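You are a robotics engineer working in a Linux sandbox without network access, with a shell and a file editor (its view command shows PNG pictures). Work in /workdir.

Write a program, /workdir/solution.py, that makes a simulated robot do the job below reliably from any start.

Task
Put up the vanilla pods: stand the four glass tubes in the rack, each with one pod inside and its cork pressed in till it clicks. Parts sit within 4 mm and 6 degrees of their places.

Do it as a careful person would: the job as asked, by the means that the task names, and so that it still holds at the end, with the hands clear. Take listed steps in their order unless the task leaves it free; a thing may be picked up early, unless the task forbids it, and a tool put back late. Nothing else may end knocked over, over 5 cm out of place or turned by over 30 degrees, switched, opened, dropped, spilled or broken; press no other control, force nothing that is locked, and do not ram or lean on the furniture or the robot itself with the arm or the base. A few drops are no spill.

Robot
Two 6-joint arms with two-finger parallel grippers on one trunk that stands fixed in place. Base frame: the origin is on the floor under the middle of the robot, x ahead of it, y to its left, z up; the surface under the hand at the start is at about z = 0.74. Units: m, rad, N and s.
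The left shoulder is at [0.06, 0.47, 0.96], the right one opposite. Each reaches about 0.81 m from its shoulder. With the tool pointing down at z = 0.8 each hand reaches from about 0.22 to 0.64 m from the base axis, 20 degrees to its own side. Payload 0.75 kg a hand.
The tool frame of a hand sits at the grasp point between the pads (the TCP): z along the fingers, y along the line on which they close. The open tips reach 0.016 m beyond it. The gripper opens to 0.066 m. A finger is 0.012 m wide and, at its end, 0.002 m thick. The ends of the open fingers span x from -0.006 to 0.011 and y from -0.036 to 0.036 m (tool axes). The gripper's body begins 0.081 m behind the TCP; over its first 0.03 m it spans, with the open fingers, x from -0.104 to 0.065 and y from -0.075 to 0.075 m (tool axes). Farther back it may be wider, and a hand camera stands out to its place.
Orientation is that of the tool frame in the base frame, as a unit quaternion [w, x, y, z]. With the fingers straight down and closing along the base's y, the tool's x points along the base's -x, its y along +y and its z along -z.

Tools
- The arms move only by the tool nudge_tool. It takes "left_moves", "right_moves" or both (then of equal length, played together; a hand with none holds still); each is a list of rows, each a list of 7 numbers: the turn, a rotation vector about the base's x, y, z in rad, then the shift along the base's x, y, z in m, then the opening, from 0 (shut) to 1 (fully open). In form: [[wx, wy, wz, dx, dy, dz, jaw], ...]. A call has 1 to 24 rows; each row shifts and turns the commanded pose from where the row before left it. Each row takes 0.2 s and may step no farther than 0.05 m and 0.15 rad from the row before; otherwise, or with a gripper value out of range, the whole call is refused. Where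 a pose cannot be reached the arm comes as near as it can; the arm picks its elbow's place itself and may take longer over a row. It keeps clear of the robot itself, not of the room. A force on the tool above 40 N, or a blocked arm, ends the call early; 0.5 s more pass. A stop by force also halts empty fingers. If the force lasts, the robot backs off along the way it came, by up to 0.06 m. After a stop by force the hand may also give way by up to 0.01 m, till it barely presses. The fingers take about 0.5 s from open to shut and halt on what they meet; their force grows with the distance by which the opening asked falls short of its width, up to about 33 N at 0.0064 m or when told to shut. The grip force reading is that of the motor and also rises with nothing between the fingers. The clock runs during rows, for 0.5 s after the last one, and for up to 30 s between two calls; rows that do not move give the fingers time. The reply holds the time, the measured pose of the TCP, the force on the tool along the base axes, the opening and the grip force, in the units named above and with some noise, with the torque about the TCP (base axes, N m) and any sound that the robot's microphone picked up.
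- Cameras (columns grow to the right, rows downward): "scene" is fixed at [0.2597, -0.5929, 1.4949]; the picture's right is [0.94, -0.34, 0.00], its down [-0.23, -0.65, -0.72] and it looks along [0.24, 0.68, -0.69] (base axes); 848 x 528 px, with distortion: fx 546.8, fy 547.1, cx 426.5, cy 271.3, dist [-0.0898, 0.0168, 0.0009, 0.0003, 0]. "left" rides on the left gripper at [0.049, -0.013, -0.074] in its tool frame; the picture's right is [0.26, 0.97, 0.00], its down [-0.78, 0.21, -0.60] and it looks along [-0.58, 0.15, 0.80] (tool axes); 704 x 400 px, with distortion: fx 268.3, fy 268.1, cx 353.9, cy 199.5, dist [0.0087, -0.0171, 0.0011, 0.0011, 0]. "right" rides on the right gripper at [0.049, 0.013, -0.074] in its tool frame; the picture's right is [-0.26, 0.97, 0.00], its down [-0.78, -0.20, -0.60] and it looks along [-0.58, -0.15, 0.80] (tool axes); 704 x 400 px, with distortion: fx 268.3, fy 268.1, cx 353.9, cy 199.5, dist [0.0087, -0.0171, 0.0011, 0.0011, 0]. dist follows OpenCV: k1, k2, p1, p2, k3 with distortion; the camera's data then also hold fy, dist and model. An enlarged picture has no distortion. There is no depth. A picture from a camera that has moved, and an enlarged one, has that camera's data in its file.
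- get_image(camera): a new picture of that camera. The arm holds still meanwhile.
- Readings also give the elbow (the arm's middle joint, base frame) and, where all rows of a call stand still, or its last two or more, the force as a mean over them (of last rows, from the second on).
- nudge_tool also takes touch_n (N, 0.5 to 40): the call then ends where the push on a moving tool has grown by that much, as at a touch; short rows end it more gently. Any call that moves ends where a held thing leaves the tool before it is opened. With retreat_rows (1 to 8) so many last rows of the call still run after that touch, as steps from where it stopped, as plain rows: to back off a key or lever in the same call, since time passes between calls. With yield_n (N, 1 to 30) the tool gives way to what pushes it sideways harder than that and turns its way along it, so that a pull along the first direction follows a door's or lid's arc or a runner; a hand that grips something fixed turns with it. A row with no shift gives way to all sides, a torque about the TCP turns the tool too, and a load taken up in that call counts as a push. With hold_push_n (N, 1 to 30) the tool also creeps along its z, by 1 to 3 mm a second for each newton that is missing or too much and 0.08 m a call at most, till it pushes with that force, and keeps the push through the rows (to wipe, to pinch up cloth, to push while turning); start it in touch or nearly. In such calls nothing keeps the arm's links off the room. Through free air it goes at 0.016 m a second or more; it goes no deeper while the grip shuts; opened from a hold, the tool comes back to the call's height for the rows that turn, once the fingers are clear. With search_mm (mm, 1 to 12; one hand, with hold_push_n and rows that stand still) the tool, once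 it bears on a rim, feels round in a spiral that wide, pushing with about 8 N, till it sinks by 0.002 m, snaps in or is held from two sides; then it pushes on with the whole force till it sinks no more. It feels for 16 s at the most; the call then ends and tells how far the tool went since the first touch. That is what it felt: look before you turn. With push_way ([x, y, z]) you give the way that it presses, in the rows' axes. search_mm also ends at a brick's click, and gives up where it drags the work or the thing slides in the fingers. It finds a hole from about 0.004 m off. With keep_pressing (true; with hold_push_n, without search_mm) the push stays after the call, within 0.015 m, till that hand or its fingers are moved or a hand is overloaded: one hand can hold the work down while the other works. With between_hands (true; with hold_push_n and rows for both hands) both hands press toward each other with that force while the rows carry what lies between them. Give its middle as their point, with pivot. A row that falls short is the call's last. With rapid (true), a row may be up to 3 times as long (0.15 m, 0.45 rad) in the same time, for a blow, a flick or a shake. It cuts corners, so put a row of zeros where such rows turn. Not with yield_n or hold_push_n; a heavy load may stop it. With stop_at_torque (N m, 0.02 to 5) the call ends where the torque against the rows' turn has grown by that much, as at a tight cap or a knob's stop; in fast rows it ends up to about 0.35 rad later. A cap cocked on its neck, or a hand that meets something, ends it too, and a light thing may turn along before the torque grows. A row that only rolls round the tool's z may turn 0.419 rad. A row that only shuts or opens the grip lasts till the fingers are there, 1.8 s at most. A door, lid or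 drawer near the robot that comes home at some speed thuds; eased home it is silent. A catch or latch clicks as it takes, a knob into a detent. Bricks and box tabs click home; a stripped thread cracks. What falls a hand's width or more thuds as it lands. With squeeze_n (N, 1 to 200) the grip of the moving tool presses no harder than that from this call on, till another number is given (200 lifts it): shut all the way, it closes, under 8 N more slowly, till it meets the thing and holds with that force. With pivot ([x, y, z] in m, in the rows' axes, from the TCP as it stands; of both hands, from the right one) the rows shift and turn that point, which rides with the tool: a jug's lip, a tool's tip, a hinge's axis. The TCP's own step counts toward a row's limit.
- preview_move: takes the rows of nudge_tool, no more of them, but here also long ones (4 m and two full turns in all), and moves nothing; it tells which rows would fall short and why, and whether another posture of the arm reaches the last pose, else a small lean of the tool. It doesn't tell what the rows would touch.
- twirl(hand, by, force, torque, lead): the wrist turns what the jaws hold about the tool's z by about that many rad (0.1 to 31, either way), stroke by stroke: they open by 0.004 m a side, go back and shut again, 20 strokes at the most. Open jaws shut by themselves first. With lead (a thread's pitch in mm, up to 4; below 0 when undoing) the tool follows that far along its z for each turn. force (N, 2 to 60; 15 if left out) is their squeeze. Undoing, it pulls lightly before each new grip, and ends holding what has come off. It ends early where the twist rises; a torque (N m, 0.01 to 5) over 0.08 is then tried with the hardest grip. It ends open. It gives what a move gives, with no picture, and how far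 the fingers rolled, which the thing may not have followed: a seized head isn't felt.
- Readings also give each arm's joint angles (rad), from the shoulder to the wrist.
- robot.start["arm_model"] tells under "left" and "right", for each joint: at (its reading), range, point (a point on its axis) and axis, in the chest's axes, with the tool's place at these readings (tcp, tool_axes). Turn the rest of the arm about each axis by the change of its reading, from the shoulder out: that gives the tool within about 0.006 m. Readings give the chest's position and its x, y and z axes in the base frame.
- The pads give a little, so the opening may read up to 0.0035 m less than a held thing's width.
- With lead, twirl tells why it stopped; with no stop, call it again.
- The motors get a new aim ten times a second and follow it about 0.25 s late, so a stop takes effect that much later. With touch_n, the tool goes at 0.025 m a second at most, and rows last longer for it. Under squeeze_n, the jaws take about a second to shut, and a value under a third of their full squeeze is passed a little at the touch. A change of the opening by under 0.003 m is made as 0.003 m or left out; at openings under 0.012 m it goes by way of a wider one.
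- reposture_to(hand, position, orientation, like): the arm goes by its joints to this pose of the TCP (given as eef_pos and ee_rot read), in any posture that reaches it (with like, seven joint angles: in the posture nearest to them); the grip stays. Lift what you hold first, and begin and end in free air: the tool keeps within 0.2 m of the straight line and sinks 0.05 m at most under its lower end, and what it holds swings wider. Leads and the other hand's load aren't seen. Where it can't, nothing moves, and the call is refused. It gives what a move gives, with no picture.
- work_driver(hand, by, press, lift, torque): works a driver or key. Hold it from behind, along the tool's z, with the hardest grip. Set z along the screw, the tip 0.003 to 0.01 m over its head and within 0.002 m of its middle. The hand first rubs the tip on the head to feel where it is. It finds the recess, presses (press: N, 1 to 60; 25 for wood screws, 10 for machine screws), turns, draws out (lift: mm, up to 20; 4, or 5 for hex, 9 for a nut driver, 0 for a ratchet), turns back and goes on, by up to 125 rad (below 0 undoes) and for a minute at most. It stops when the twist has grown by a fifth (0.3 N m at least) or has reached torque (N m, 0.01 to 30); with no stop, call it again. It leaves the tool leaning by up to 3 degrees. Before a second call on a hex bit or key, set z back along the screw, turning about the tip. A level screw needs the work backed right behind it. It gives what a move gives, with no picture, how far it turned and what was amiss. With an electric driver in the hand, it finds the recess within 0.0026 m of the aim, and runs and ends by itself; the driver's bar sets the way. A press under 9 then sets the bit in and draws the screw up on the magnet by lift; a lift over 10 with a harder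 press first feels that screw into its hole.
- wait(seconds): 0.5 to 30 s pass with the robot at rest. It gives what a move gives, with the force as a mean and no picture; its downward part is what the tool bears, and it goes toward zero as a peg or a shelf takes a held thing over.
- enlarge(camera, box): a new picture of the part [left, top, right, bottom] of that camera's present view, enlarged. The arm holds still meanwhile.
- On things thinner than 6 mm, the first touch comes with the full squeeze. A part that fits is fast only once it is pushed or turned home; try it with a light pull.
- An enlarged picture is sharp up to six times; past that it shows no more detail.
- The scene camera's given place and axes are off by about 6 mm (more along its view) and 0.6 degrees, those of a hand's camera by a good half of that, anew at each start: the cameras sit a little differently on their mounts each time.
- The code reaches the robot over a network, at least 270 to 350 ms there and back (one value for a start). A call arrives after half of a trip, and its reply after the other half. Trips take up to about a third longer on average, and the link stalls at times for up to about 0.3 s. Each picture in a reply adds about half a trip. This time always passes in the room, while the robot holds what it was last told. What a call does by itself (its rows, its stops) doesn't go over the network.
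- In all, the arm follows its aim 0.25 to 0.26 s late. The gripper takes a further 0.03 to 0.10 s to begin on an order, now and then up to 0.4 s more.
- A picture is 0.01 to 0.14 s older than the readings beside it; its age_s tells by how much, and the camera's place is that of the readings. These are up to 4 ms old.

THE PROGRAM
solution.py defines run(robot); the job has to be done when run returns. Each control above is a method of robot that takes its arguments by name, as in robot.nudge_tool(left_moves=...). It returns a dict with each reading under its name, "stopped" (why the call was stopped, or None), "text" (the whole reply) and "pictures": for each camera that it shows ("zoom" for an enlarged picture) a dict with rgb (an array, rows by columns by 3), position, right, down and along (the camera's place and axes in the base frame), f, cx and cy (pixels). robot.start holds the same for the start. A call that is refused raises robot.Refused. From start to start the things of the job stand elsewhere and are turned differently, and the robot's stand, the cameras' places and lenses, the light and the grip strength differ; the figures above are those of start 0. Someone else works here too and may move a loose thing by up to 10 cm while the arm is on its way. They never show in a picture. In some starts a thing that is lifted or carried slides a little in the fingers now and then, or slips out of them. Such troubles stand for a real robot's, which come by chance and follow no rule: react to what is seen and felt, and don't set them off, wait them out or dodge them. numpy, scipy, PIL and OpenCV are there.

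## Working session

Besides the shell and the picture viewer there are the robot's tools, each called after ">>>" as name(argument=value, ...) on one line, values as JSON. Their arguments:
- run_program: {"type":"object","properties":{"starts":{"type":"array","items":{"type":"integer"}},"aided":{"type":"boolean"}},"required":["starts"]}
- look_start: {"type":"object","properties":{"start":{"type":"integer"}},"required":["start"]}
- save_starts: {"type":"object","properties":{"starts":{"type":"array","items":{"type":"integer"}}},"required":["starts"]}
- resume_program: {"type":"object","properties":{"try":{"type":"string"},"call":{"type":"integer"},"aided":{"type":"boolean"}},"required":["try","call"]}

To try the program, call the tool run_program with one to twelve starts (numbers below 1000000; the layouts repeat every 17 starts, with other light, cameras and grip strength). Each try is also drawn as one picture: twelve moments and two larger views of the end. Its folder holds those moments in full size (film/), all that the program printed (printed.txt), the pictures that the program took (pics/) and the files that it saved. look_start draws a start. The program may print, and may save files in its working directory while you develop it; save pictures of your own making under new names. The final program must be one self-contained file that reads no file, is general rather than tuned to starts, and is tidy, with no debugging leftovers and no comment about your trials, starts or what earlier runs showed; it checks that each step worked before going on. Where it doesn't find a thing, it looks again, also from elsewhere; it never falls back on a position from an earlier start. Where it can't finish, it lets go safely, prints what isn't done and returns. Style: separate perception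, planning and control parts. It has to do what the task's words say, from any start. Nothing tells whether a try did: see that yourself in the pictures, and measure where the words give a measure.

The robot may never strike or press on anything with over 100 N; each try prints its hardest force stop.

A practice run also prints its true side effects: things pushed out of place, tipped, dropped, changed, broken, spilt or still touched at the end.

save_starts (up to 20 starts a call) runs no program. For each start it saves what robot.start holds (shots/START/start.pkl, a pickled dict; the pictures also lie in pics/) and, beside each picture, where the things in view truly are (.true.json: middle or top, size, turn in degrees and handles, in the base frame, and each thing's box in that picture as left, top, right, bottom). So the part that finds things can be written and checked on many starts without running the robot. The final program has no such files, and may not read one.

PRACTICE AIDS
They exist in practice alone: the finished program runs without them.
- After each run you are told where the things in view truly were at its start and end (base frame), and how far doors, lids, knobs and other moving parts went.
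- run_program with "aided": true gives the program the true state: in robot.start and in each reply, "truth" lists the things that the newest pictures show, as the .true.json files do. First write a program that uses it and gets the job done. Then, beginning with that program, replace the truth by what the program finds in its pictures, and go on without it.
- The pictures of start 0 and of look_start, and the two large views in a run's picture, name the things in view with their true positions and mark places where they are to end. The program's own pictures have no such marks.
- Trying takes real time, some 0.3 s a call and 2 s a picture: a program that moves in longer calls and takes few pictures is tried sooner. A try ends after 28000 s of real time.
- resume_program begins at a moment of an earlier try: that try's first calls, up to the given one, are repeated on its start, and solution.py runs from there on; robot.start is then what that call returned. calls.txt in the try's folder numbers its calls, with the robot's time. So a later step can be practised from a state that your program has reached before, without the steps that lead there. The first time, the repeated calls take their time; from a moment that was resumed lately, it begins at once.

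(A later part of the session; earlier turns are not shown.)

```bash
cd /workdir; cat src/e_job.py
```

```text
# =============================================================================
# The job
# =============================================================================

STAGES = (*KINDS, "click")
GRIP_WIDTH = {"tube": (0.019, 0.027), "pod": (0.002, 0.011), "cork": (0.022, 0.031)}
PARALLAX = 0.35  # the least at which views tell a place well
PATIENCE = 6  # setbacks after which a task is given up


class Job:
    """Works through the tasks (stage, hole) and looks at everything anew after each stage and each setback."""

    def __init__(self, robot):
        self.rig, self.world = Rig(robot), World()
        self.hands = list(self.rig.hands.values())
        self.rests = {hand: plan_rest(hand.arm, self.rig.camera_pose("scene")[:3, 3]) for hand in self.hands}
        self.random = np.random.default_rng(0)
        self.setbacks = collections.Counter()
        self.surveyed_at = None  # the stage that was due at the last survey
        self.drags_left = 8
        self.tries_left = 0      # to put the held part in as it is gripped

    # ------------------------------------------------------------------ looking

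    def park(self, hands, solids):
        for hand in hands:
            hand.jaw = 0.0
            self.rig.travel(hand, self.rests[hand], solids)

    def calibrate(self):
        """Find the boards and the rack, and learn from them where the hands and cameras truly are."""
        for carrier in [self.rig.scene] + [hand.arm for hand in self.hands]:
            carrier.errors[:] = 0
        solids = ROOM + [block(np.eye(4), (0.3, -1, 0), (1, 1, 0.82))]
        self.park(self.hands[::-1], solids)
        views = [self.rig.look("scene", area) for area in [None] + SURVEY_AREAS[:3]]
        for hand in self.hands:
            for posture in np.radians(CALIBRATION_POSTURES[hand.name]):
                self.rig.travel(hand, posture, solids)
                views.append(self.rig.look(hand.name))
            self.park([hand], solids)
        fixtures = find_fixtures(views)
        if len(fixtures) < len(FIXTURE_RANGE):
            raise Setback("the rack or a board is not in sight")
        if not calibrate(views, fixtures):
            raise Setback("the pictures do not agree with each other")
        balance_colours(views, fixtures)
        self.world.fixtures = fixtures

    def viewpoints(self, hand, points, steepness, busy=()):
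        """Postures from which a hand sees the points, clear of the other arm and of the busy solids."""
        solids = world_solids(self.world) + self.rig.solids_of(self.rig.other(hand)) + list(busy)
        return plan_views(hand.arm, hand.q, points, solids, steepness, self.random)

    def look_from(self, hand, postures, area, usable=None):
        """Views of an area from the postures in turn, until two usable ones are from different sides."""
        hand.jaw, views = 0.0, []
        for posture in postures:
            if parallax(views, area) < PARALLAX:
                with contextlib.suppress(NoPath):
                    self.rig.travel(hand, posture, world_solids(self.world))
                    views += filter(usable, self.rig.look_with([hand.name], area))
        return views

    def look_round(self, hand, points, steepness, area):
        """Views of an area from different sides, aimed at the points, by a hand that is parked afterwards."""
        views = self.look_from(hand, self.viewpoints(hand, points, steepness), area)
        self.park([hand], world_solids(self.world))
        return views

    def survey(self):
        """With the arms out of the way, find everything anew."""
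        world, free_hand = self.world, next(hand for hand in self.hands if not hand.held)
        self.park(self.hands, world_solids(world))
        whole = [self.rig.look("scene")]
        world.fixtures = {name: follow_fixture(whole, name, place) for name, place in world.fixtures.items()}
        area = rack_outline(world.fixtures["rack"], MOUTH + 0.02)
        views = self.rig.look_with(["scene"], area)
        rack = refit_rack(views, world.fixtures["rack"])
        if rack is None:
            others = self.look_round(free_hand, area, 1.0, WORK_AREA)
            rack = refit_rack(others, follow_fixture(others, "rack", world.fixtures["rack"])) if others else None
        if rack is None:
            raise Setback("the rack is not in sight")
        world.fixtures["rack"] = rack
        views += [view for each in SURVEY_AREAS for view in self.rig.look_with(["scene"], each)]
        if any(world.filled):
            points = np.vstack([world.column(hole, RACK_TOP + np.array([0.02, 0.07, 0.12])) for hole in range(len(HOLES))])
            views += self.look_round(free_hand, points, 0.6, area)
        update_world(world, views, [hand.held.kind for hand in self.hands if hand.held])
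        self.surveyed_at = self.next_task()[0]

    def search(self, kind):
        """Look for loose parts of a kind with the hands' cameras, area by area, until one is clearly seen."""
        world = self.world
        places = [part.pose[:3, 3] for part in world.loose if part.kind == kind] or [world.seat(kind, 0)[:3, 3]]
        for area in sorted(SURVEY_AREAS, key=lambda area: np.linalg.norm(area.mean(0) - places, axis=1).min()):
            hand = self.rig.hands["left" if area[:, 1].mean() > 0 else "right"]
            views = self.rig.look_with(["scene"], area) + self.look_round(hand, area, 1.0, area)
            guesses = [part for part in world.loose if part.kind == kind and within(part.pose[:3, 3], area)]
            found = find_loose(mask_views(views, world), kind, world.fixtures, area, [part.pose for part in guesses])
            eye = views[0].pose[:3, 3]
            found = weigh_doubts([part for part in found if part.score > CLEAR_FIT], world, eye)
            world.loose = found + [part for part in world.loose if part not in guesses
                                   and not any(part.kind == kind and overlap(part, each, eye) for each in found)]
            if found and found[0].score > GOOD_FIT:
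                return

    # ------------------------------------------------------------------ taking hold

    def make_room(self, hand, tool):
        """Park the other arm if it is near to where this one is to go."""
        other = self.rig.other(hand)
        if clearance(hand.arm, hand.arm.solve(tool), 0.04, self.rig.solids_of(other)) < 0.06:
            self.park([other], world_solids(self.world))

    @staticmethod
    def take_hold(hand, pick, squeeze, widths):
        """Bring the open fingers round a thing and shut them on it."""
        hand.slide(poised(pick, 0.028))
        hand.settle(poised(pick, 0.028), tolerance=0.0015)
        hand.slide(pick, 0.008, strain=0)
        if distance(hand.pose, pick) < 0.011:
            hand.settle(pick)
        if distance(hand.pose, pick) > 0.004:
            raise Setback("the fingers met something on their way")
        hand.grip(0, squeeze)
        if not widths[0] < hand.opening < widths[1]:
            raise Setback("the fingers did not get hold")

    def draw_rack(self):
        """Draw the rack toward where both hands reach over it. Returns whether there was a way."""
        plan = plan_drag([hand.arm for hand in self.hands], self.world) if self.drags_left else None
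        if plan is None:
            return False
        self.drags_left -= 1
        arm, places, tools = plan
        hand = self.rig.hands[arm.name]
        hand.jaw = 1.0
        self.rig.travel(hand, arm.solve(poised(tools[0])), world_solids(self.world))
        seen = refit_rack(self.rig.look_with(["scene", hand.name], rack_outline(places[0])), places[0])
        if seen is None or np.abs((seen - places[0]) * [1, 1, 0.1]).max() > 0.006:
            raise Setback("the rack is not where it was seen")
        with hand.way_back(hand.pose, FULL_OPENING):
            self.take_hold(hand, flat_pose(*seen) @ inverse(flat_pose(*places[0])) @ tools[0], 33, (0.05, 0.064))
        try:
            hand.haul(lifted(tools[1:], 0.002))
        finally:
            self.world.fixtures["rack"] = places[np.argmin([distance(hand.pose, tool) for tool in tools])]
            hand.relax()
            hand.grip(FULL_OPENING)
            hand.slide(poised(hand.pose), strain=0)
        return True

    def choose(self, kind, hole):
        """The hand, the part and the pick pose to go on with."""
        enough = (CLEAR_FIT, GOOD_FIT, 1.0)[min(self.setbacks[kind, hole], 2)]
        if not any(part.kind == kind and part.score > enough for part in self.world.loose):
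            self.park(self.hands, world_solids(self.world))
            self.search(kind)
        parts = [part for part in self.world.loose if part.kind == kind]
        plan = plan_pick([hand.arm for hand in self.hands], self.world, parts, hole)
        if plan is None:
            self.world.doubted += parts
            raise Setback(f"no {kind} is within reach" if parts else f"no loose {kind} is in sight")
        arm, part, pick = plan
        return self.rig.hands[arm.name], part, pick

    def approach(self, hand, part, pick, hole):
        """Go near to a loose part and look at it. Returns the pick pose for where it truly lies."""
        hand.jaw = HANDLING[part.kind].opening / FULL_OPENING
        for _ in range(4):
            self.make_room(hand, pick)
            self.rig.travel(hand, hand.arm.solve(poised(pick)), world_solids(self.world))
            views = self.rig.look_with(["scene", hand.name], surround(part, 0.03))
            seen = refit_loose(mask_views(views, self.world), part, self.world.fixtures)
            if seen is None:
                self.world.doubted.append(part)
                raise Setback(f"the {part.kind} is not where it was seen")
            moved, motion = end_distance(part, seen.pose), least_motion(part.pose, seen.pose)
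            part.pose, part.score = seen.pose, seen.score
            others = world_solids(self.world, [part])
            if moved < 0.004 and np.isfinite(pick_cost(hand.arm, (motion @ pick)[None], part.kind, others)[0]):
                return motion @ pick
            plan = plan_pick([hand.arm], self.world, [part], hole)
            if plan is None:
                raise Setback(f"the {part.kind} is not within reach")
            pick = plan[2]
            if distance(hand.pose, poised(pick)) < 0.01 and np.linalg.norm(turn_between(hand.pose, pick)) < 0.2:
                return pick
        raise Setback(f"the {part.kind} is seen in a new place each time")

    def fetch(self, kind, hole):
        """Take a loose part and lift it."""
        hand, part, pick = self.choose(kind, hole)
        handling = HANDLING[kind]
        try:
            pick = self.approach(hand, part, pick, hole)
            with hand.way_back(poised(pick), handling.opening):
                self.take_hold(hand, pick, handling.squeeze, GRIP_WIDTH[kind])
            hand.held, self.tries_left = Part(kind, in_fingers(pick, part)), 4
            self.world.loose.remove(part)
            with hand.way_back(lifted(pick, STANDOFF)):
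                hand.slide(lifted(pick, STANDOFF))
            self.check_hold(hand)
        except Setback:
            self.world.misses.append(pick)
            raise

    @staticmethod
    def still_holds(hand):
        if hand.held and hand.opening < GRIP_WIDTH[hand.held.kind][0] / 2:
            hand.held = None
        return hand.held is not None

    def check_hold(self, hand):
        if not self.still_holds(hand):
            raise Setback("the part slipped out of the fingers")

    @staticmethod
    def let_go(hand, retreat):
        """Open the fingers and take them away, by a function of the pose and the distance."""
        opening, near, away = 2 * RADIUS[hand.held.kind] + 0.012, retreat(hand.pose, 0.025), retreat(hand.pose, STANDOFF)
        hand.held = None
        with hand.way_back(away, opening):
            hand.grip(opening)
            hand.slide(near, 0.008)
            hand.slide(away)

    def lay_down(self, hand, hole):
        """Lay the held part on the free table."""
        kind = hand.held.kind
        tools, cost = plan_laying(hand.arm, self.world, kind, inverse(hand.held.pose)[None], hole)
        if not np.isfinite(cost[0]):
            raise Setback(f"there is no place to lay the {kind} down")
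        self.make_room(hand, tools[0])
        self.rig.travel(hand, hand.arm.solve(lifted(tools[0], STANDOFF)), world_solids(self.world))
        self.check_hold(hand)
        with hand.way_back(hand.pose):
            hand.slide(lifted(tools[0], 0.008))
            hand.settle(lifted(tools[0], 0.008))
            hand.slide(tools[0], 0.004, strain=0)
        self.world.loose.append(Part(kind, hand.pose @ hand.held.pose))
        self.let_go(hand, poised)

    def set_down(self, hand):
        """Lower the held part to just above what is under it, and let go."""
        tools = lifted(hand.pose, -np.arange(0, 0.3, 0.003))
        postures = hand.arm.solve(tools)
        room = clearance(hand.arm, postures, hand.opening, world_solids(self.world), hand.held)
        free = np.logical_and.accumulate((joint_margin(postures) > 0) & (room > 0.002))
        hand.slide(tools[max(0, free.sum() - 1)], 0.008, strain=0)
        self.let_go(hand, poised)

    # ------------------------------------------------------------------ putting in place

    def plan_place(self, hand, hole):
        """Tool pose at which the held part is let go in its place, or None."""
        held = hand.held
        tools, cost = best_places(hand.arm, self.world, held.kind, hole, held.pose[None], world_solids(self.world))
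        return tools[0] if np.isfinite(cost[0]) else None

    def sight_held(self, hand, hole, place):
        """Hold the part above its place and measure it against that place from several sides."""
        world, held, watcher = self.world, hand.held, self.rig.other(hand)
        hover, entry = lifted(place, rise(held, HOVER)), HANDLING[held.kind].entry - LENGTH[held.kind] / 2
        points = world.column(hole, np.r_[entry - 0.03 * (held.kind != "tube"), entry + 0.004,
                                          entry + HOVER + np.linspace(0, 0.8, 4) * LENGTH[held.kind]])
        busy = [solid for tool in (hover, place, withdrawn(place))
                for solid in arm_solids(hand.arm, hand.arm.solve(tool), 0.04)]
        postures = self.viewpoints(watcher, points, 0.4, busy)
        watcher.jaw = 0.0
        self.rig.travel(watcher, next(iter(postures), self.rests[watcher]), world_solids(world))
        self.rig.travel(hand, hand.arm.solve(hover), world_solids(world))
        hand.settle(hover, foot(held))
        self.check_hold(hand)
        target = Part("tube", world.seat("tube", hole))
        area = np.vstack([surround(Part(held.kind, hover @ held.pose), 0.025), surround(target, 0.03)])
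        usable = functools.partial(register, world=world, kind=held.kind, hole=hole)
        views = self.look_from(watcher, postures, area, usable)
        views += filter(usable, self.rig.look_with(["scene"], area))
        if len(views) < 2:
            raise Setback("the place is not seen where it was")
        seen = refit_held(views, held, hand.pose)
        if seen is None:
            raise Setback(f"the {held.kind} is not seen in the fingers")
        hand.held = seen

    def aim(self, hand, hole):
        """Bring the held part right above its hole. Returns the tool pose that puts it in."""
        for _ in range(3):
            place = self.plan_place(hand, hole)
            if place is None:
                raise Setback(f"the {hand.held.kind} cannot be put in as it is held")
            self.sight_held(hand, hole, place)
            held = hand.held
            seen, goal = Part(held.kind, hand.pose @ held.pose), shift(self.world.column(hole, [HANDLING[held.kind].entry + HOVER])[0])
            place = lifted(least_motion(seen.pose, goal) @ hand.pose, -rise(held, HOVER))
            if end_distance(seen, goal) < 0.009 and np.isfinite(place_cost(hand.arm, place[None], held, world_solids(self.world))[0]):
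                return place
        raise Setback(f"the {hand.held.kind} does not come to rest above its hole")

    def lower(self, hand, place):
        """Bring the held part down into its hole. Returns whether it has entered; if not, it is lifted again."""
        held = hand.held
        hover, near, inside = (lifted(place, max(0.0, rise(held, gap))) for gap in (HOVER, 0.005, -0.014))
        with hand.way_back(hover):
            hand.slide(near, 0.006)
            hand.settle(near, foot(held), 0.0007)
            hand.slide(inside, 0.004, strain=0)
            if hand.pose[2, 3] > inside[2, 3] + 0.006:
                hand.slide(hover, strain=0)
                return False
            if distance(inside, place) > 0.002:
                hand.slide(place, 0.008, strain=0)
        return True

    def put_in(self, hand, hole):
        """One try at putting the held part in its place."""
        kind, snaps = hand.held.kind, self.rig.snaps
        self.tries_left -= 1
        if not self.lower(hand, self.aim(hand, hole)):
            return
        self.let_go(hand, withdrawn)
        self.world.filled[hole] |= {kind, "click"} if kind == "cork" and self.rig.snaps > snaps else {kind}
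        area = surround(Part("tube", self.world.seat("tube", hole)), 0.03)
        views = hide_behind_rack(self.rig.look_with(["scene", self.rig.other(hand).name], area), self.world)
        if kind not in find_contents(views, self.world, hole):
            raise Setback(f"the {kind} is not seen in its place")

    def press(self, hole):
        """Press a cork home with the shut fingertips, harder and harder until it clicks."""
        plans = [plan_press(hand.arm, self.world, hole) for hand in self.hands]
        order = np.argsort([cost for cost, _ in plans])[:sum(np.isfinite(cost) for cost, _ in plans)]
        if not len(order):
            raise Setback("the cork is not within reach")
        best = order[self.setbacks["click", hole] % len(order)]
        hand, touch, seat = self.hands[best], plans[best][1], Part("cork", self.world.seat("cork", hole))
        hand.jaw = 0.0
        self.make_room(hand, touch)
        self.rig.travel(hand, hand.arm.solve(lifted(touch, STANDOFF)), world_solids(self.world))
        cork = fit_seated(self.rig.look_with(["scene", hand.name], surround(seat, 0.03)), "cork", seat.pose)
        if cork.score < FAINT_FIT:
            raise Setback("the cork is not seen in its place")
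        touch, snaps = cork.pose @ inverse(seat.pose) @ touch, self.rig.snaps
        try:
            hand.slide(lifted(touch, 0.008))
            hand.settle(lifted(touch, 0.008), FINGERTIP, 0.0015)
            hand.slide(touch, 0.004, strain=0)
            for force in range(8, 37, 4):
                if self.rig.snaps == snaps:
                    hand.follow([hand.arm.solve(touch)], strain=hand.strain_for(-force * UP, FINGERTIP))
        finally:
            if self.rig.snaps > snaps:
                self.world.filled[hole].add("click")
            hand.relax()
            hand.slide(lifted(touch, STANDOFF), strain=0)
        if self.rig.snaps == snaps:
            raise Setback("the cork did not click")

    # ------------------------------------------------------------------ the whole

    def open_tasks(self):
        """What is still to do, stage by stage and the farthest hole first."""
        holes = range(len(HOLES))
        if self.world.fixtures:
            holes = sorted(holes, key=lambda hole: -self.world.seat("tube", hole)[0, 3])
        return [(stage, hole) for stage in STAGES for hole in holes if stage not in self.world.filled[hole]]

    def next_task(self):
        """The first open task that can be done and is not given up, or (None, None)."""
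        return next(((stage, hole) for stage, hole in self.open_tasks() if self.setbacks[stage, hole] < PATIENCE
                     and self.world.filled[hole] == set(STAGES[:STAGES.index(stage)])), (None, None))

    def advance(self):
        """Take the next step. Returns whether there was one."""
        stage, hole = self.next_task()
        holder = next((hand for hand in self.hands if hand.held), None)
        slack = 2 if any(self.world.filled) and self.setbacks[stage, hole] < 3 else 1
        if holder:
            if holder.held.kind == stage and self.tries_left > 0 and self.plan_place(holder, hole) is not None:
                self.put_in(holder, hole)
            else:
                self.lay_down(holder, hole or 0)
                self.survey()
        elif stage != self.surveyed_at:
            self.survey()
        elif stage is None:
            return False
        elif rack_offset(self.world.fixtures["rack"]) > slack and self.draw_rack():
            self.survey()
        elif stage == "click":
            self.press(hole)
        else:
            self.fetch(stage, hole)
        return True

    def work(self):
        for _ in range(4 * PATIENCE):
            try:
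                for hand in self.hands:
                    self.still_holds(hand)
                if not self.world.fixtures:
                    self.calibrate()
                self.survey()
                while self.advance():
                    pass
                return
            except Setback as setback:
                print(f"Setback: {setback}.")
                self.setbacks[self.next_task()] += 1

    def wind_up(self):
        """Leave the hands empty and clear, and tell what is not done."""
        for hand in self.hands:
            with contextlib.suppress(Setback):
                if self.still_holds(hand):
                    self.lay_down(hand, 0)
            with contextlib.suppress(Setback):
                if self.still_holds(hand):
                    self.set_down(hand)
                self.park([hand], world_solids(self.world))
        for stage, hole in self.open_tasks():
            print(f"Not done: {stage} at hole {hole + 1}.")
        if not self.open_tasks():
            print("All four tubes stand in the rack, each with a pod inside and its cork clicked in.")


def run(robot):
    job = Job(robot)
    job.work()
    job.wind_up()
```

```bash
cd /workdir; cat src/c_plan.py
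```

```text
# =============================================================================
# Planning: clearance, paths, grasps, viewpoints, the way of the rack
# =============================================================================

def block(pose, low, high):
    """A solid: inverse pose of its middle, half sizes, and whether it is round."""
    low, high = np.array(low, float), np.array(high, float)
    return inverse(pose @ shift((low + high) / 2)), (high - low) / 2, False


def cylinder(pose, radius, low, high):
    return inverse(pose @ shift((low + high) / 2 * UP)), np.array([radius, (high - low) / 2]), True


def part_solids(kind, pose):
    half = LENGTH[kind] / 2
    if kind == "cork":
        return [cylinder(pose, RADIUS[kind], 0, half), cylinder(pose, PLUG_RADIUS, -half, 0)]
    return [cylinder(pose, RADIUS[kind], -half, half)]


def fixture_solids(name, place, bare=False):
    """The solids of a fixture; `bare` leaves out the lips of its rests and its rings."""
    pose = flat_pose(*place)
    if name == "rack":
        return [block(pose, (-a, -b, 0), (a, b, top))
                for (a, b), top in ((RACK_FOOT_HALF, BOARD_TOP), (RACK_BLOCK_HALF, RACK_TOP))]
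    a, b = BOARD_HALF[name]
    solids = [block(pose, (-a, -b, 0), (a, b, BOARD_TOP))]
    if name == "tube board":
        return solids + [block(pose, (x - 0.005, -0.11, TABLE), (x + 0.005, 0.11, TABLE + (0.015 if bare else 0.024)))
                         for x in (-0.054, 0.054)]
    solids += [block(pose, (x - 0.004, -0.09, TABLE), (x + 0.004, 0.09, TABLE + (0.021 if bare else 0.027)))
               for x in (0.0, 0.07)]
    return solids + [cylinder(pose @ shift(ring), 0.0135, -0.022, 0) for ring in RINGS if not bare]


def rack_block(world):
    a, b = RACK_BLOCK_HALF
    return block(flat_pose(*world.fixtures["rack"]), (-a, -b, TABLE), (a, b, RACK_TOP))


def arm_solids(arm, q, opening):
    tool, bones = arm.tool(q), arm.bones(q)
    solids = [block(tool, piece.min(0), piece.max(0)) for piece in hand_pieces(opening)[2:]]
    for side, (near, far) in itertools.product((-1, 1), ((0.016, -0.005), (-0.005, -0.03), (-0.03, -0.078))):
        corners = np.vstack([finger_slice(side, opening, z) for z in (near, far)])
        solids.append(block(tool, corners.min(0), corners.max(0)))
    return solids + [cylinder(axis_pose(a, b - a), 0.045, -0.045, np.linalg.norm(b - a) + 0.035)
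                     for a, b in zip(bones, bones[1:])]


TABLE_TOP = block(np.eye(4), (-2, -2, -1), (2, 2, TABLE))
LEAFLET = [block(np.eye(4), (0.73, -0.2, -1), (2, 0.32, 0.79)), block(np.eye(4), (0.765, -0.2, -1), (2, 0.4, 1.03))]
ROOM = [TABLE_TOP, *LEAFLET,
        block(np.eye(4), (-2, -2, -1), (0.20, 2, 0.835)),  # the robot's stand, and the arms' bases on it
        *(cylinder(shift(Arm(name).shoulder), 0.06, -0.15, 0.04) for name in SIDES),
        block(np.eye(4), (0.85, -2, -1), (2, 2, 3)),       # window
        block(np.eye(4), (-2, 0.66, -1), (2, 2, 3))]       # wall


def world_solids(world, without=()):
    """The room, the fixtures and the parts, but for the parts and fixture names left out."""
    solids = list(ROOM)
    for name, place in world.fixtures.items():
        if name not in without:
            solids += fixture_solids(name, place)
    for part in world.loose:
        if part not in without:
            solids += part_solids(part.kind, part.pose)
    for hole, kinds in enumerate(world.filled):
        for kind in kinds & {"tube", "cork"}:
            solids += part_solids(kind, world.seat(kind, hole))
    return solids


def gap(points, solids):
    """Signed distance from each point to the nearest solid."""
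    flat = points.reshape(-1, 3).astype(np.float32).T
    nearest = np.full(flat.shape[1], 1.0, np.float32)
    for pose, half, is_round in solids:
        local = np.abs(pose[:3, :3].astype(np.float32) @ flat + pose[:3, 3:].astype(np.float32))
        if is_round:
            local = np.stack([np.sqrt(local[0] ** 2 + local[1] ** 2), local[2]])
        local -= half[:, None].astype(np.float32)
        outside = np.sqrt((np.maximum(local, 0) ** 2).sum(0))
        np.minimum(nearest, outside + np.minimum(local.max(0), 0), out=nearest)
    return nearest.reshape(points.shape[:-1])


def clearance(arm, q, opening, solids, held=None):
    """Least room left round the arm in each posture; far from the fingertips more is asked for."""
    points = np.vstack(hand_pieces(opening))
    padding = np.clip(-0.1 * points[:, 2], 0, 0.008)
    bulk = points[:, 2] < -0.07
    tool, bones = arm.tool(q), arm.bones(q)
    hand = carry(tool, points)
    room = (gap(hand, solids) - padding).min(-1)
    share = np.linspace(0, 1, 8)[:, None]
    forearm = bones[..., 1:2, :] * (1 - share) + bones[..., 2:, :] * share
    room = np.minimum(room, gap(forearm, solids).min(-1) - 0.045)
    own = np.linalg.norm(hand[..., bulk, None, :] - forearm[..., None, 2:6, :], axis=-1).min((-1, -2))
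    room = np.where(own < 0.05, np.minimum(room, own - 0.05), room)
    if held is not None:
        half, radius = LENGTH[held.kind] / 2, RADIUS[held.kind]
        core = spine(held.kind, 12) * (1 - radius / half)
        room = np.minimum(room, gap(carry(tool @ held.pose, core), solids).min(-1) - radius)
    return room


def joint_line(a, b, step=0.05):
    return np.linspace(a, b, int(np.abs(b - a).max() / step) + 2)


def tool_line(arm, start, goal, step=0.005):
    """Postures that take the tool straight from one pose to another."""
    spin = turn_between(start, goal)
    count = int(max(distance(start, goal) / step, np.linalg.norm(spin) / 0.06)) + 2
    share = np.linspace(0, 1, count)[:, None]
    poses = twist(share * np.r_[0, 0, 0, spin]) @ start
    poses[:, :3, 3] = start[:3, 3] + share * (goal[:3, 3] - start[:3, 3])
    return arm.solve(poses)


def plan_path(arm, start, goal, opening, solids, held=None):
    """Corner postures of a free path, or None. It keeps 3 cm off things except near its ends."""
    ends = np.array([start, goal])
    end_room = clearance(arm, ends, opening, solids, held)
    end_points = arm.tool(ends)[:, :3, 3]

    def is_free(a, b):
        line = joint_line(a, b)
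        away = np.linalg.norm(arm.tool(line)[:, None, :3, 3] - end_points, axis=-1)
        needed = np.minimum(0.03, (end_room - 0.003 + 0.15 * away).min(-1))
        return all((clearance(arm, line[k::4], opening, solids, held) >= needed[k::4]).all()
                   for k in (2, 0, 1, 3) if k < len(line))

    if is_free(start, goal):
        return [goal]
    random = np.random.default_rng(0)
    between = start + random.choice([0, 0, 0.3, 0.5, 0.7, 1, 1], (400, 1)) * (goal - start)
    offsets = random.normal(0, 0.05, (400, 3)) + random.uniform(0.02, 0.2, (400, 1)) * UP
    vias = np.vstack([arm.solve(shift(offsets) @ arm.tool(between)),
                      between + random.normal(0, 0.3, (400, 6))])
    vias = vias[joint_margin(vias) > 0]
    vias = vias[clearance(arm, vias, opening, solids, held) > 0.035]
    weights = np.array([3, 3, 2, 1, 1, 0.5])
    length = sum(np.linalg.norm((vias - end) * weights, axis=1) for end in ends)
    from_start, to_goal = [], []
    for via in vias[np.argsort(length)][:120]:
        first, second = is_free(start, via), is_free(via, goal)
        if first and second:
            return [via, goal]
        pairs = [(via, b) for b in to_goal[:3]] if first else [(a, via) for a in from_start[:3] if second]
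        for a, b in pairs:
            if is_free(a, b):
                return [a, b, goal]
        from_start += [via] * first
        to_goal += [via] * second
    return None


@dataclass(frozen=True)
class Handling:
    """How a kind of part is taken and put in place."""
    heights: tuple     # places along its axis where it may be gripped, the best first
    angles: tuple      # degrees between the fingers and the part's downward direction
    best_angle: float
    depth: float       # how far beyond the TCP its axis is held
    leeway: float      # least gap between the fingertips and what it lies on
    opening: float     # of the fingers, to take it
    squeeze: float
    release: float     # height of its middle when it is let go; None: with the fingers at the mouth
    entry: float       # height of its middle when it is about to enter


HANDLING = {
    "tube": Handling((0.02, 0.03, 0.005), tuple(range(65, 120, 5)), 90, 0.005, 0.003, 0.042, 20,
                     SEAT["tube"], RACK_TOP + LENGTH["tube"] / 2),
    "pod": Handling((0.05, 0.018, -0.005), tuple(range(50, 131, 5)), 80, 0.007, 0.0005, 0.024, 8,
                    None, MOUTH + LENGTH["pod"] / 2),
    "cork": Handling((0.0065,), tuple(range(0, 175, 6)), 20, 0.007, 0.003, 0.041, 30,
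                     MOUTH, MOUTH + LENGTH["cork"] / 2)}
HOVER = 0.015    # gap under a part that waits above its place
STANDOFF = 0.06  # from where the open hand goes straight to a part


def lifted(tools, height):
    return shift(np.multiply.outer(height, UP)) @ tools


def withdrawn(tools, length=STANDOFF):
    """Tool poses drawn straight back along the fingers."""
    return tools @ shift(-length * UP)


def poised(tools, length=STANDOFF):
    """Tool poses on the way to picks, which leads down halfway between the fingers and the vertical."""
    return tools @ shift(length * unit(tools[..., 2, :3] * [1, 0, 1] - UP))


def station_cost(arm, stages):
    """Cost of each of some ways to do a step; infinite where it cannot be done.

    A stage is (tool poses, opening, solids, held part, room wanted).
    """
    postures = [arm.solve(tools) for tools, *_ in stages]
    cost = np.zeros(postures[0].shape[:-1])
    for q in postures:
        margin = joint_margin(q)
        jump = np.abs(q - postures[0]).max(-1)
        cost = np.maximum(cost, np.where((margin > 0) & (jump < 1.2), np.exp(-np.abs(margin) / 0.15), np.inf))
    for q, (tools, opening, solids, held, wanted) in zip(postures, stages):
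        live = np.isfinite(cost)
        if live.any():
            carried = held and Part(held.kind, np.broadcast_to(held.pose, tools.shape)[live])
            room = clearance(arm, q[live], opening, solids, carried)
            cost[live] += np.where(room > 0, 2 * np.maximum(0, 1 - room / wanted) ** 2, np.inf)
    return cost


def pick_cost(arm, tools, kind, solids):
    stages = ((tools, 0.006), (poised(tools, 0.02), 0.006), (poised(tools), 0.015), (lifted(tools, STANDOFF), 0.015))
    return station_cost(arm, [(poses, HANDLING[kind].opening, solids, None, room) for poses, room in stages])


def raised(tools, kind, floor):
    """Picks that are raised off the floor under a part, as far as still gives a hold; and what that costs."""
    handling = HANDLING[kind]
    spread, shut = (carry(tools, FINGERTIP + box_points([-0.005, 0.005], [-half, half], [0]))[..., 2].min(-1)
                    for half in (handling.opening / 2 + 0.002, 0.0))
    axis = np.maximum(carry(tools, np.array([[PAD_X, 0, handling.depth]]))[..., 0, 2], floor + 0.003)
    lift = np.maximum(np.minimum(floor + handling.leeway - spread, axis - shut - 0.002), 0)
    return lifted(tools, lift), (lift / 0.008) ** 2


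def floor_under(part, world):
    """Height of what a part rests on: the table, a board or, for a cork, a ring that must not be gripped with it."""
    levels = np.array([TABLE, BOARD_TOP] + [RINGS[0, 2] - 0.001] * (part.kind == "cork"))
    probes = part.pose[:3, 3] * [1, 1, 0] + np.outer(levels - 0.002, UP)
    return levels[gap(probes, world_solids(World(world.fixtures))) < 0].max()


def release_height(kind, in_hand):
    """Height of a part's middle when it is let go in its place."""
    if HANDLING[kind].release is not None:
        return np.full(in_hand.shape[:-2], HANDLING[kind].release)
    tips = carry(inverse(in_hand), finger_slice(1, 0, 0.016))
    roots = carry(inverse(in_hand), finger_slice(1, 0, -0.022))
    return MOUTH + 0.006 - np.minimum(tips[..., 2], roots[..., 2]).min(-1)


def rise(held, gap):
    """How far a held part is above where it is let go, when there is a gap between it and its hole."""
    return HANDLING[held.kind].entry + gap - release_height(held.kind, held.pose)


def place_poses(world, kind, hole, in_hand, spin):
    """Tool poses that hold a part where it is let go, turned about the vertical by the spins."""
    x, y, _ = world.seat(kind, hole)[:3, 3]
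    return lifted(flat_pose(x, y, spin), release_height(kind, in_hand)) @ inverse(in_hand)


def place_cost(arm, tools, held, solids):
    width = 2 * RADIUS[held.kind]
    leaving = [(withdrawn(tools, length), width + 0.012, solids, None, room)
               for length, room in ((0, 0.008), (0.025, 0.008), (STANDOFF, 0.015))]
    cost = station_cost(arm, leaving + [(lifted(tools, rise(held, HOVER)), width, solids, held, 0.012)])
    return np.where(rise(held, 0) > LENGTH[held.kind] / 5, cost, np.inf)


def grips_at(kind, heights, angles):
    """Grips across a part's axis, as tool poses in its frame, with the index of the height and the angle of each."""
    rank, angle, flip = grid(range(len(heights)), angles, (0, np.pi))
    return (shift(np.outer(heights, UP)[rank]) @ turn(1, np.pi - np.radians(angle)) @ turn(2, flip)
            @ shift([-PAD_X, 0, -HANDLING[kind].depth])), rank, angle


def grips_for(kind):
    """The grips with which a part can be put in place, and what each one costs."""
    handling = HANDLING[kind]
    grips, rank, angle = grips_at(kind, handling.heights, handling.angles)
    return grips, 0.5 * rank + ((angle - handling.best_angle) / (25 if kind == "tube" else 70)) ** 2


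def rated_picks(arm, world, part, tools):
    """For each row of tool poses that take a part, the best one and its cost."""
    tools, cost = raised(tools, part.kind, floor_under(part, world))
    cost += pick_cost(arm, tools, part.kind, world_solids(world, [part]))
    cost += 6 * tools[..., 2, 1] ** 2 + 5 * max(0.0, 0.45 - part.score)
    for miss in world.misses:
        cost += 2 / (1 + (((tools - miss) / [1, 1, 1, 0.03]) ** 2).sum((-1, -2)))
    return tools[np.arange(len(tools)), cost.argmin(1)], cost.min(1)


def square_picks(arm, world, part, grips):
    """For each grip, the best tool pose that takes the part with it, and its cost."""
    level = np.arctan2(part.pose[2, 1], part.pose[2, 0])
    return rated_picks(arm, world, part, part.pose @ turn(2, level + SPINS) @ grips[:, None])


def skew_picks(arm, world, part):
    """Tool poses and costs for a lying tube or pod that the shutting fingers may swing about the vertical."""
    kind, solids, plans = part.kind, world_solids(world, [part]), []
    spins = turn(2, np.arctan2(-part.pose[2, 1], -part.pose[2, 0]) + np.radians(np.arange(-42, 43, 7)))
    for height, skew in itertools.product(np.linspace(-0.38, 0.38, 7) * LENGTH[kind], np.radians([0, -20, 20, -40, 40])):
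        pivot = carry(part.pose, height * UP[None])[0]
        swung = shift(pivot) @ turn(2, np.linspace(0, skew, 7)) @ shift(-pivot) @ part.pose
        room = gap(carry(swung, spine(kind, 20)), solids).min(1)
        if room.min() > min(room[0], RADIUS[kind]) - 0.001:
            grips = grips_at(kind, [height], range(30, 151, 8))[0]
            tools, cost = rated_picks(arm, world, part, swung[-1] @ spins @ grips[:, None])
            plans.append((tools, cost + 3 * skew ** 2 + 3 * tools[:, 2, 0] ** 2 + (height / 0.08) ** 2))
    return [np.concatenate(column) for column in zip(*plans)]


def in_fingers(pick, part):
    """Pose of a part in the tool frame, once the fingers have shut on it and swung it square to their pads."""
    in_hand, pads = inverse(pick) @ part.pose, np.array([PAD_X, 0, HANDLING[part.kind].depth])
    return least_motion(axis_pose(pads, in_hand[:3, 2]), axis_pose(pads, in_hand[:3, 2] * [1, 0, 1])) @ in_hand


def best_places(arm, world, kind, hole, in_hand, solids):
    """For each pose in the hand, the best tool pose that puts the part in place, and its cost."""
    held = np.repeat(in_hand, len(SPINS), 0)
    tools = place_poses(world, kind, hole, held, np.tile(SPINS, len(in_hand)))
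    cost = place_cost(arm, tools, Part(kind, held), solids).reshape(len(in_hand), -1)
    return tools.reshape(cost.shape + (4, 4))[np.arange(len(in_hand)), cost.argmin(1)], cost.min(1)


def plan_transfer(arm, world, part, hole):
    """Cost and pick pose of the best way to bring a loose part straight to its place."""
    grips, cost = grips_for(part.kind)
    picks, picking = square_picks(arm, world, part, grips)
    cost = cost + picking
    live = np.isfinite(cost)
    if live.any():
        cost[live] += best_places(arm, world, part.kind, hole, inverse(grips[live]),
                                  world_solids(world, [part]))[1]
    return cost.min(), picks[cost.argmin()]


def lying_poses(kind):
    """Poses in which a part may be laid on the free table."""
    x, y, heading, tilt = grid((0.28, 0.34, 0.40), (-0.32, -0.24, -0.16, 0.22, 0.32, 0.42), SPINS[::4],
                               np.radians([0, 64, 90, 105, 180] if kind == "cork" else [90]))
    height = TABLE + 0.001 + RADIUS[kind] * np.sin(tilt) + LENGTH[kind] / 2 * np.abs(np.cos(tilt))
    return shift(np.column_stack([x, y, height])) @ turn(2, heading) @ turn(1, tilt)


def level_grips(arm, poses, kind, grips, solids):
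    """Tool poses [pose, grip] that hold parts on the table from above, and their costs."""
    level = np.arctan2(grips[:, 0, 1], grips[:, 1, 1])
    tools = poses[:, None] @ turn(2, np.array([level, level + np.pi]))[:, None] @ grips
    tools = np.where((tools[0, ..., 2, 2] < tools[1, ..., 2, 2] + 0.01)[..., None, None], tools[0], tools[1])
    tools, cost = raised(tools, kind, TABLE)
    return tools, cost + pick_cost(arm, tools, kind, solids)


def plan_laying(arm, world, kind, grips, hole):
    """For each grip, the tool pose and cost of laying a part down where it is easy to bring to its hole."""
    solids = world_solids(world)
    poses = lying_poses(kind)
    poses = poses[gap(carry(poses, spine(kind, 5)), solids[1:]).min(-1) > RADIUS[kind] + 0.025]
    tools, cost = level_grips(arm, poses, kind, grips, solids)
    later, onward = grips_for(kind)
    onward = onward + best_places(arm, world, kind, hole, inverse(later), solids)[1]
    live = np.isfinite(onward)
    onward = (level_grips(arm, poses, kind, later[live], solids)[1] + onward[live]).min(1, initial=8.0)
    cost += (onward + 4 * np.abs(poses[:, 2, 2]))[:, None]
    return tools[cost.argmin(0), np.arange(len(grips))], cost.min(0)


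def plan_relay(arm, world, part, hole):
    """Cost and pick pose of the best way to lay an awkward part down anew."""
    if part.kind == "cork" or abs(part.pose[2, 2]) > 0.7:
        picks, cost = square_picks(arm, world, part, grips_for(part.kind)[0])
    else:
        picks, cost = skew_picks(arm, world, part)
    best = np.argsort(cost)[:60]
    picks, cost, live = picks[best], cost[best], np.isfinite(cost[best])
    if live.any():
        grips = inverse(np.array([in_fingers(pick, part) for pick in picks[live]]))
        cost[live] += plan_laying(arm, world, part.kind, grips, hole)[1]
    return cost.min(), picks[cost.argmin()]


def plan_pick(arms, world, parts, hole):
    """The best arm, part and pick pose, or None; a part that can go straight to the hole comes first."""
    best, lowest = None, np.inf
    for planner in (plan_transfer, plan_relay):
        for arm, part in itertools.product(arms, parts) if lowest > 5 else ():
            cost, pick = planner(arm, world, part, hole)
            if cost < lowest:
                best, lowest = (arm, part, pick), cost
    return best


def plan_press(arm, world, hole):
    """Cost and tool pose of the best way to set the shut fingertips on top of a cork."""
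    lean, heading, roll = grid(np.radians([0, 10, 20, 30, 40]), SPINS[::2], SPINS[::4])
    top = world.seat("cork", hole) @ shift(LENGTH["cork"] / 2 * UP)
    tools = top @ turn(2, heading) @ turn(1, np.pi - lean) @ turn(2, roll) @ shift(-FINGERTIP)
    solids = world_solids(world)
    cost = station_cost(arm, [(lifted(tools, height), 0.0, solids, None, room)
                              for height, room in ((0.008, 0.002), (STANDOFF, 0.02))])
    cost += 4 * lean ** 2 + 3 * tools[:, 2, 0] ** 2
    return cost.min(), tools[cost.argmin()]


RACK_GOAL = np.array([0.385, 0.025, -0.22])  # where both hands reach over all holes
RACK_SLACK = np.array([0.03, 0.04, 0.28])
RACK_GYRATION = 0.059


def rack_offset(places):
    """How far the rack is from its goal; up to one is near enough."""
    offset = places - RACK_GOAL
    offset[..., 2] = (offset[..., 2] + np.pi / 2) % np.pi - np.pi / 2
    return np.linalg.norm(offset / RACK_SLACK, axis=-1)


def trail(place, handles, paths, steering):
    """Places of the rack as a point of its long axis is drawn along each path and steered by so many rad a metre."""
    yaws = [np.full(len(paths), place[2])]
    for step in np.diff(paths, axis=1).transpose(1, 2, 0):
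        across = step[1] * np.cos(yaws[-1]) - step[0] * np.sin(yaws[-1])
        yaws.append(yaws[-1] + across * handles / (handles ** 2 + RACK_GYRATION ** 2) + steering * np.hypot(*step))
    yaws = np.array(yaws).T
    return np.dstack([paths - handles[:, None, None] * np.dstack([np.cos(yaws), np.sin(yaws)]), yaws])


def drag_routes(world, count=16000):
    """Handles, rack places and costs of ways to slide the rack toward its goal, the best first."""
    random, place = np.random.default_rng(0), world.fixtures["rack"]
    kinds = np.column_stack(grid([-0.092, -0.06, -0.03, 0.0, 0.03, 0.06, 0.092], [0.5, 1.0]))
    group = random.integers(len(kinds), size=count)
    handles, extent = kinds[group].T
    start = place[:2] + np.outer(handles, [np.cos(place[2]), np.sin(place[2])])
    goal = RACK_GOAL[:2] + np.outer(handles * random.choice([-1, 1], count), [1, RACK_GOAL[2]])
    end = start + extent[:, None] * (goal - start) + random.normal(0, 0.025, (count, 2))
    bend = (start + end) / 2 + random.normal(0, 0.25, (count, 2)) * np.linalg.norm(end - start, axis=1)[:, None]
    share = np.linspace(0, 1, 13)[:, None]
    paths = (1 - share) ** 2 * start[:, None] + 2 * share * (1 - share) * bend[:, None] + share ** 2 * end[:, None]
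    steering = random.uniform(-4, 4, count)
    places = trail(place, handles, paths, steering)
    length = np.linalg.norm(np.diff(paths, axis=1), axis=2).sum(1)
    cost = (rack_offset(places[:, -1]) ** 2 + 2 * length + 0.3 * np.abs(np.diff(places[..., 2])).sum(1)
            + 0.03 * steering ** 2)

    def leading(number):
        return np.concatenate([np.argsort(np.where(group == k, cost, np.inf))[:number] for k in range(len(kinds))])

    live = leading(200)
    cost[np.setdiff1d(np.arange(count), live)] = np.inf
    outline = carry(flat_pose(*places[live].transpose(2, 0, 1)), rectangle_edges(RACK_FOOT_HALF, TABLE + 0.006, 7)[0])
    fixed = world_solids(World(world.fixtures), ["rack"])[1:]
    parts = [solid for part in world.loose for solid in part_solids(part.kind, part.pose)]
    for solids, weight in ((fixed, 10.0), (parts, 0.5)):
        room = gap(outline, solids).min(-1)
        cost[live] += weight * np.clip((np.minimum(room[:, :1], 0.015) - room) / 0.015, 0, 2).max(1) ** 2
    return [(handles[k], places[k], cost[k]) for k in sorted(leading(6), key=cost.__getitem__)]


def plan_drag(arms, world):
    """Arm, rack places and tool poses that slide the rack nearer, gripped across its block; or None."""
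    lean, flip = grid(np.radians(np.arange(-70, 71, 10)), (0, np.pi))
    best, lowest = None, rack_offset(world.fixtures["rack"]) ** 2 + 0.5
    around = world_solids(World(world.fixtures, world.loose), ["rack"])
    own = world_solids(World({"rack": world.fixtures["rack"]}, [], world.filled))
    for (handle, places, cost), arm in itertools.product(drag_routes(world), arms):
        if cost > lowest or rack_offset(places[-1]) > rack_offset(places[0]) - 0.5:
            continue
        grips = (shift([handle, 0, RACK_TOP - 0.014]) @ turn(1, np.pi - lean) @ turn(2, flip)
                 @ shift([-PAD_X, 0, -0.008]))
        tools = flat_pose(*places.T) @ grips[:, None]
        q = arm.solve(np.concatenate([tools, poised(tools[:, [0, -1]])], 1))
        margin = joint_margin(q).min(1)
        total = cost + 0.3 * lean ** 2 + np.exp(-np.abs(margin) / 0.1)
        total[(margin < 0.04) | (np.abs(np.diff(q[:, :-2], axis=1)).max((1, 2)) > 0.5)] = np.inf
        for k in np.argsort(total)[:4]:
            if (total[k] < lowest and clearance(arm, q[k], FULL_OPENING, around).min() > 0.008
                    and clearance(arm, q[k, [0, -2]], FULL_OPENING, own).min() > -0.003):
                best, lowest = (arm, places, tools[k]), total[k]
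    return best


def sight(eye, points, solids):
    """Whether each of the points is in plain sight of each eye [..., 3]."""
    way = eye[..., None, :] - points
    steps = np.minimum(0.022 + 0.012 * np.arange(24) * (1 + np.arange(24) / 16),
                       np.linalg.norm(way, axis=-1, keepdims=True))
    rays = points[:, None] + unit(way)[..., None, :] * steps[..., None]
    return gap(rays, solids).min(-1) > 0.002


def framed(arm, q, points):
    """Whether each of the points is in the picture of the hand's camera, and not behind its fingers."""
    in_tool = carry(inverse(arm.tool(q)), points)
    in_camera, way = carry(inverse(arm.mount), in_tool), in_tool - arm.mount[:3, 3]
    return (np.abs(in_camera[..., :2]) < [1.2, 0.68] * in_camera[..., 2:]).all(-1) & (way[..., 0] > -0.48 * way[..., 2])


def plan_views(arm, q, points, solids, steepness, random):
    """Postures from which a hand's camera sees the points; they look from different sides."""
    middle = points.mean(0)
    reach, heading, slope, roll = grid((0.16, 0.21, 0.26, 0.32), SPINS[::2], np.radians([12, 25, 38, 52, 66]), SPINS[::4])
    gaze = shift(middle) @ turn(2, heading) @ turn(1, np.pi / 2 + slope) @ turn(2, roll) @ shift(-np.outer(reach, UP))
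    postures = arm.solve(gaze @ turn(1, 0.22) @ shift(-arm.mount[:3, 3]))
    live = np.flatnonzero(joint_margin(postures) > 0.05)
    live = live[clearance(arm, postures[live], 0.0, solids) > 0.035]
    seen = framed(arm, postures[live], points) & sight(gaze[live, :3, 3], points, solids)
    cost = (4 * reach[live] + 2 * (slope[live] - steepness) ** 2 + 6 * (1 - seen.mean(1))
            + random.uniform(0, 0.3, len(live)))
    best = np.argsort(cost)[:1000]
    postures, heading, cost = postures[live[best]], heading[live[best]], cost[best]
    if len(best) < 2:
        return postures
    travel, alike = cdist(postures, postures, "chebyshev"), np.cos(heading[:, None] - heading)
    pairs = (cost + 0.15 * np.abs(postures - q).max(1))[:, None] + cost + 0.15 * travel + 3 * alike ** 2
    chosen = list(np.unravel_index((pairs + 9 * (travel == 0)).argmin(), pairs.shape))
    while len(chosen) < min(7, len(best)):
        repeats = (3 * np.maximum(alike[chosen], 0) ** 30 + 9 * (travel[chosen] == 0)).sum(0)
        chosen.append((cost + 0.3 * travel[chosen[0]] + repeats).argmin())
    return postures[chosen]


WORK_AREA = box_points(np.linspace(0.2, 0.73, 8), np.linspace(-0.52, 0.65, 14), [TABLE])
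SURVEY_AREAS = [box_points(np.linspace(x - 0.14, x + 0.14, 3), np.linspace(y - 0.2, y + 0.2, 4), [TABLE + 0.02])
                for x in (0.57, 0.34) for y in (0.43, 0.07, -0.29)]


def plan_rest(arm, eye):
    """A folded posture that hides little of the table from the eye."""
    postures = np.radians([[yaw, -45, 132, 0, 72, 0] for yaw in (0, 25, -20, 50, -45, -75)])
    postures = postures[clearance(arm, postures, FULL_OPENING, world_solids(World())) > 0.02]
    seen = [sight(eye, WORK_AREA, arm_solids(arm, q, FULL_OPENING)).mean() for q in postures]
    return postures[np.argmax(np.array(seen) - 0.01 * np.abs(postures[:, 0]))]


# Postures, in degrees, from which each hand's camera sees the boards and the rack in varied ways.
CALIBRATION_POSTURES = {
    "left": [[-19, -14, 146, 90, 33, 60], [3, 53, 40, 38, 86, 156], [7, 32, 79, 49, 66, 141],
             [47, 33, 81, -37, 56, 69], [44, 4, 128, -63, 29, 86], [22, 46, 48, -14, 101, -17],
             [15, 44, 67, 54, 77, -53], [37, 43, 48, -13, 84, -158], [65, 36, 80, -57, 76, -115],
             [63, 20, 95, -63, 48, -112]],
    "right": [[-10, -11, 140, 60, 47, -74], [27, 49, 51, 33, 70, -160], [43, 1, 105, -21, 38, -141],
              [60, 51, 33, -36, 80, -146], [50, 37, 49, -35, 86, -163], [72, 43, 58, -59, 76, -100],
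              [28, 55, 46, 59, 63, 48], [12, 48, 57, 64, 77, 99], [76, 48, 55, -46, 68, 87],
              [60, 17, 112, -64, 39, 93]]}
```

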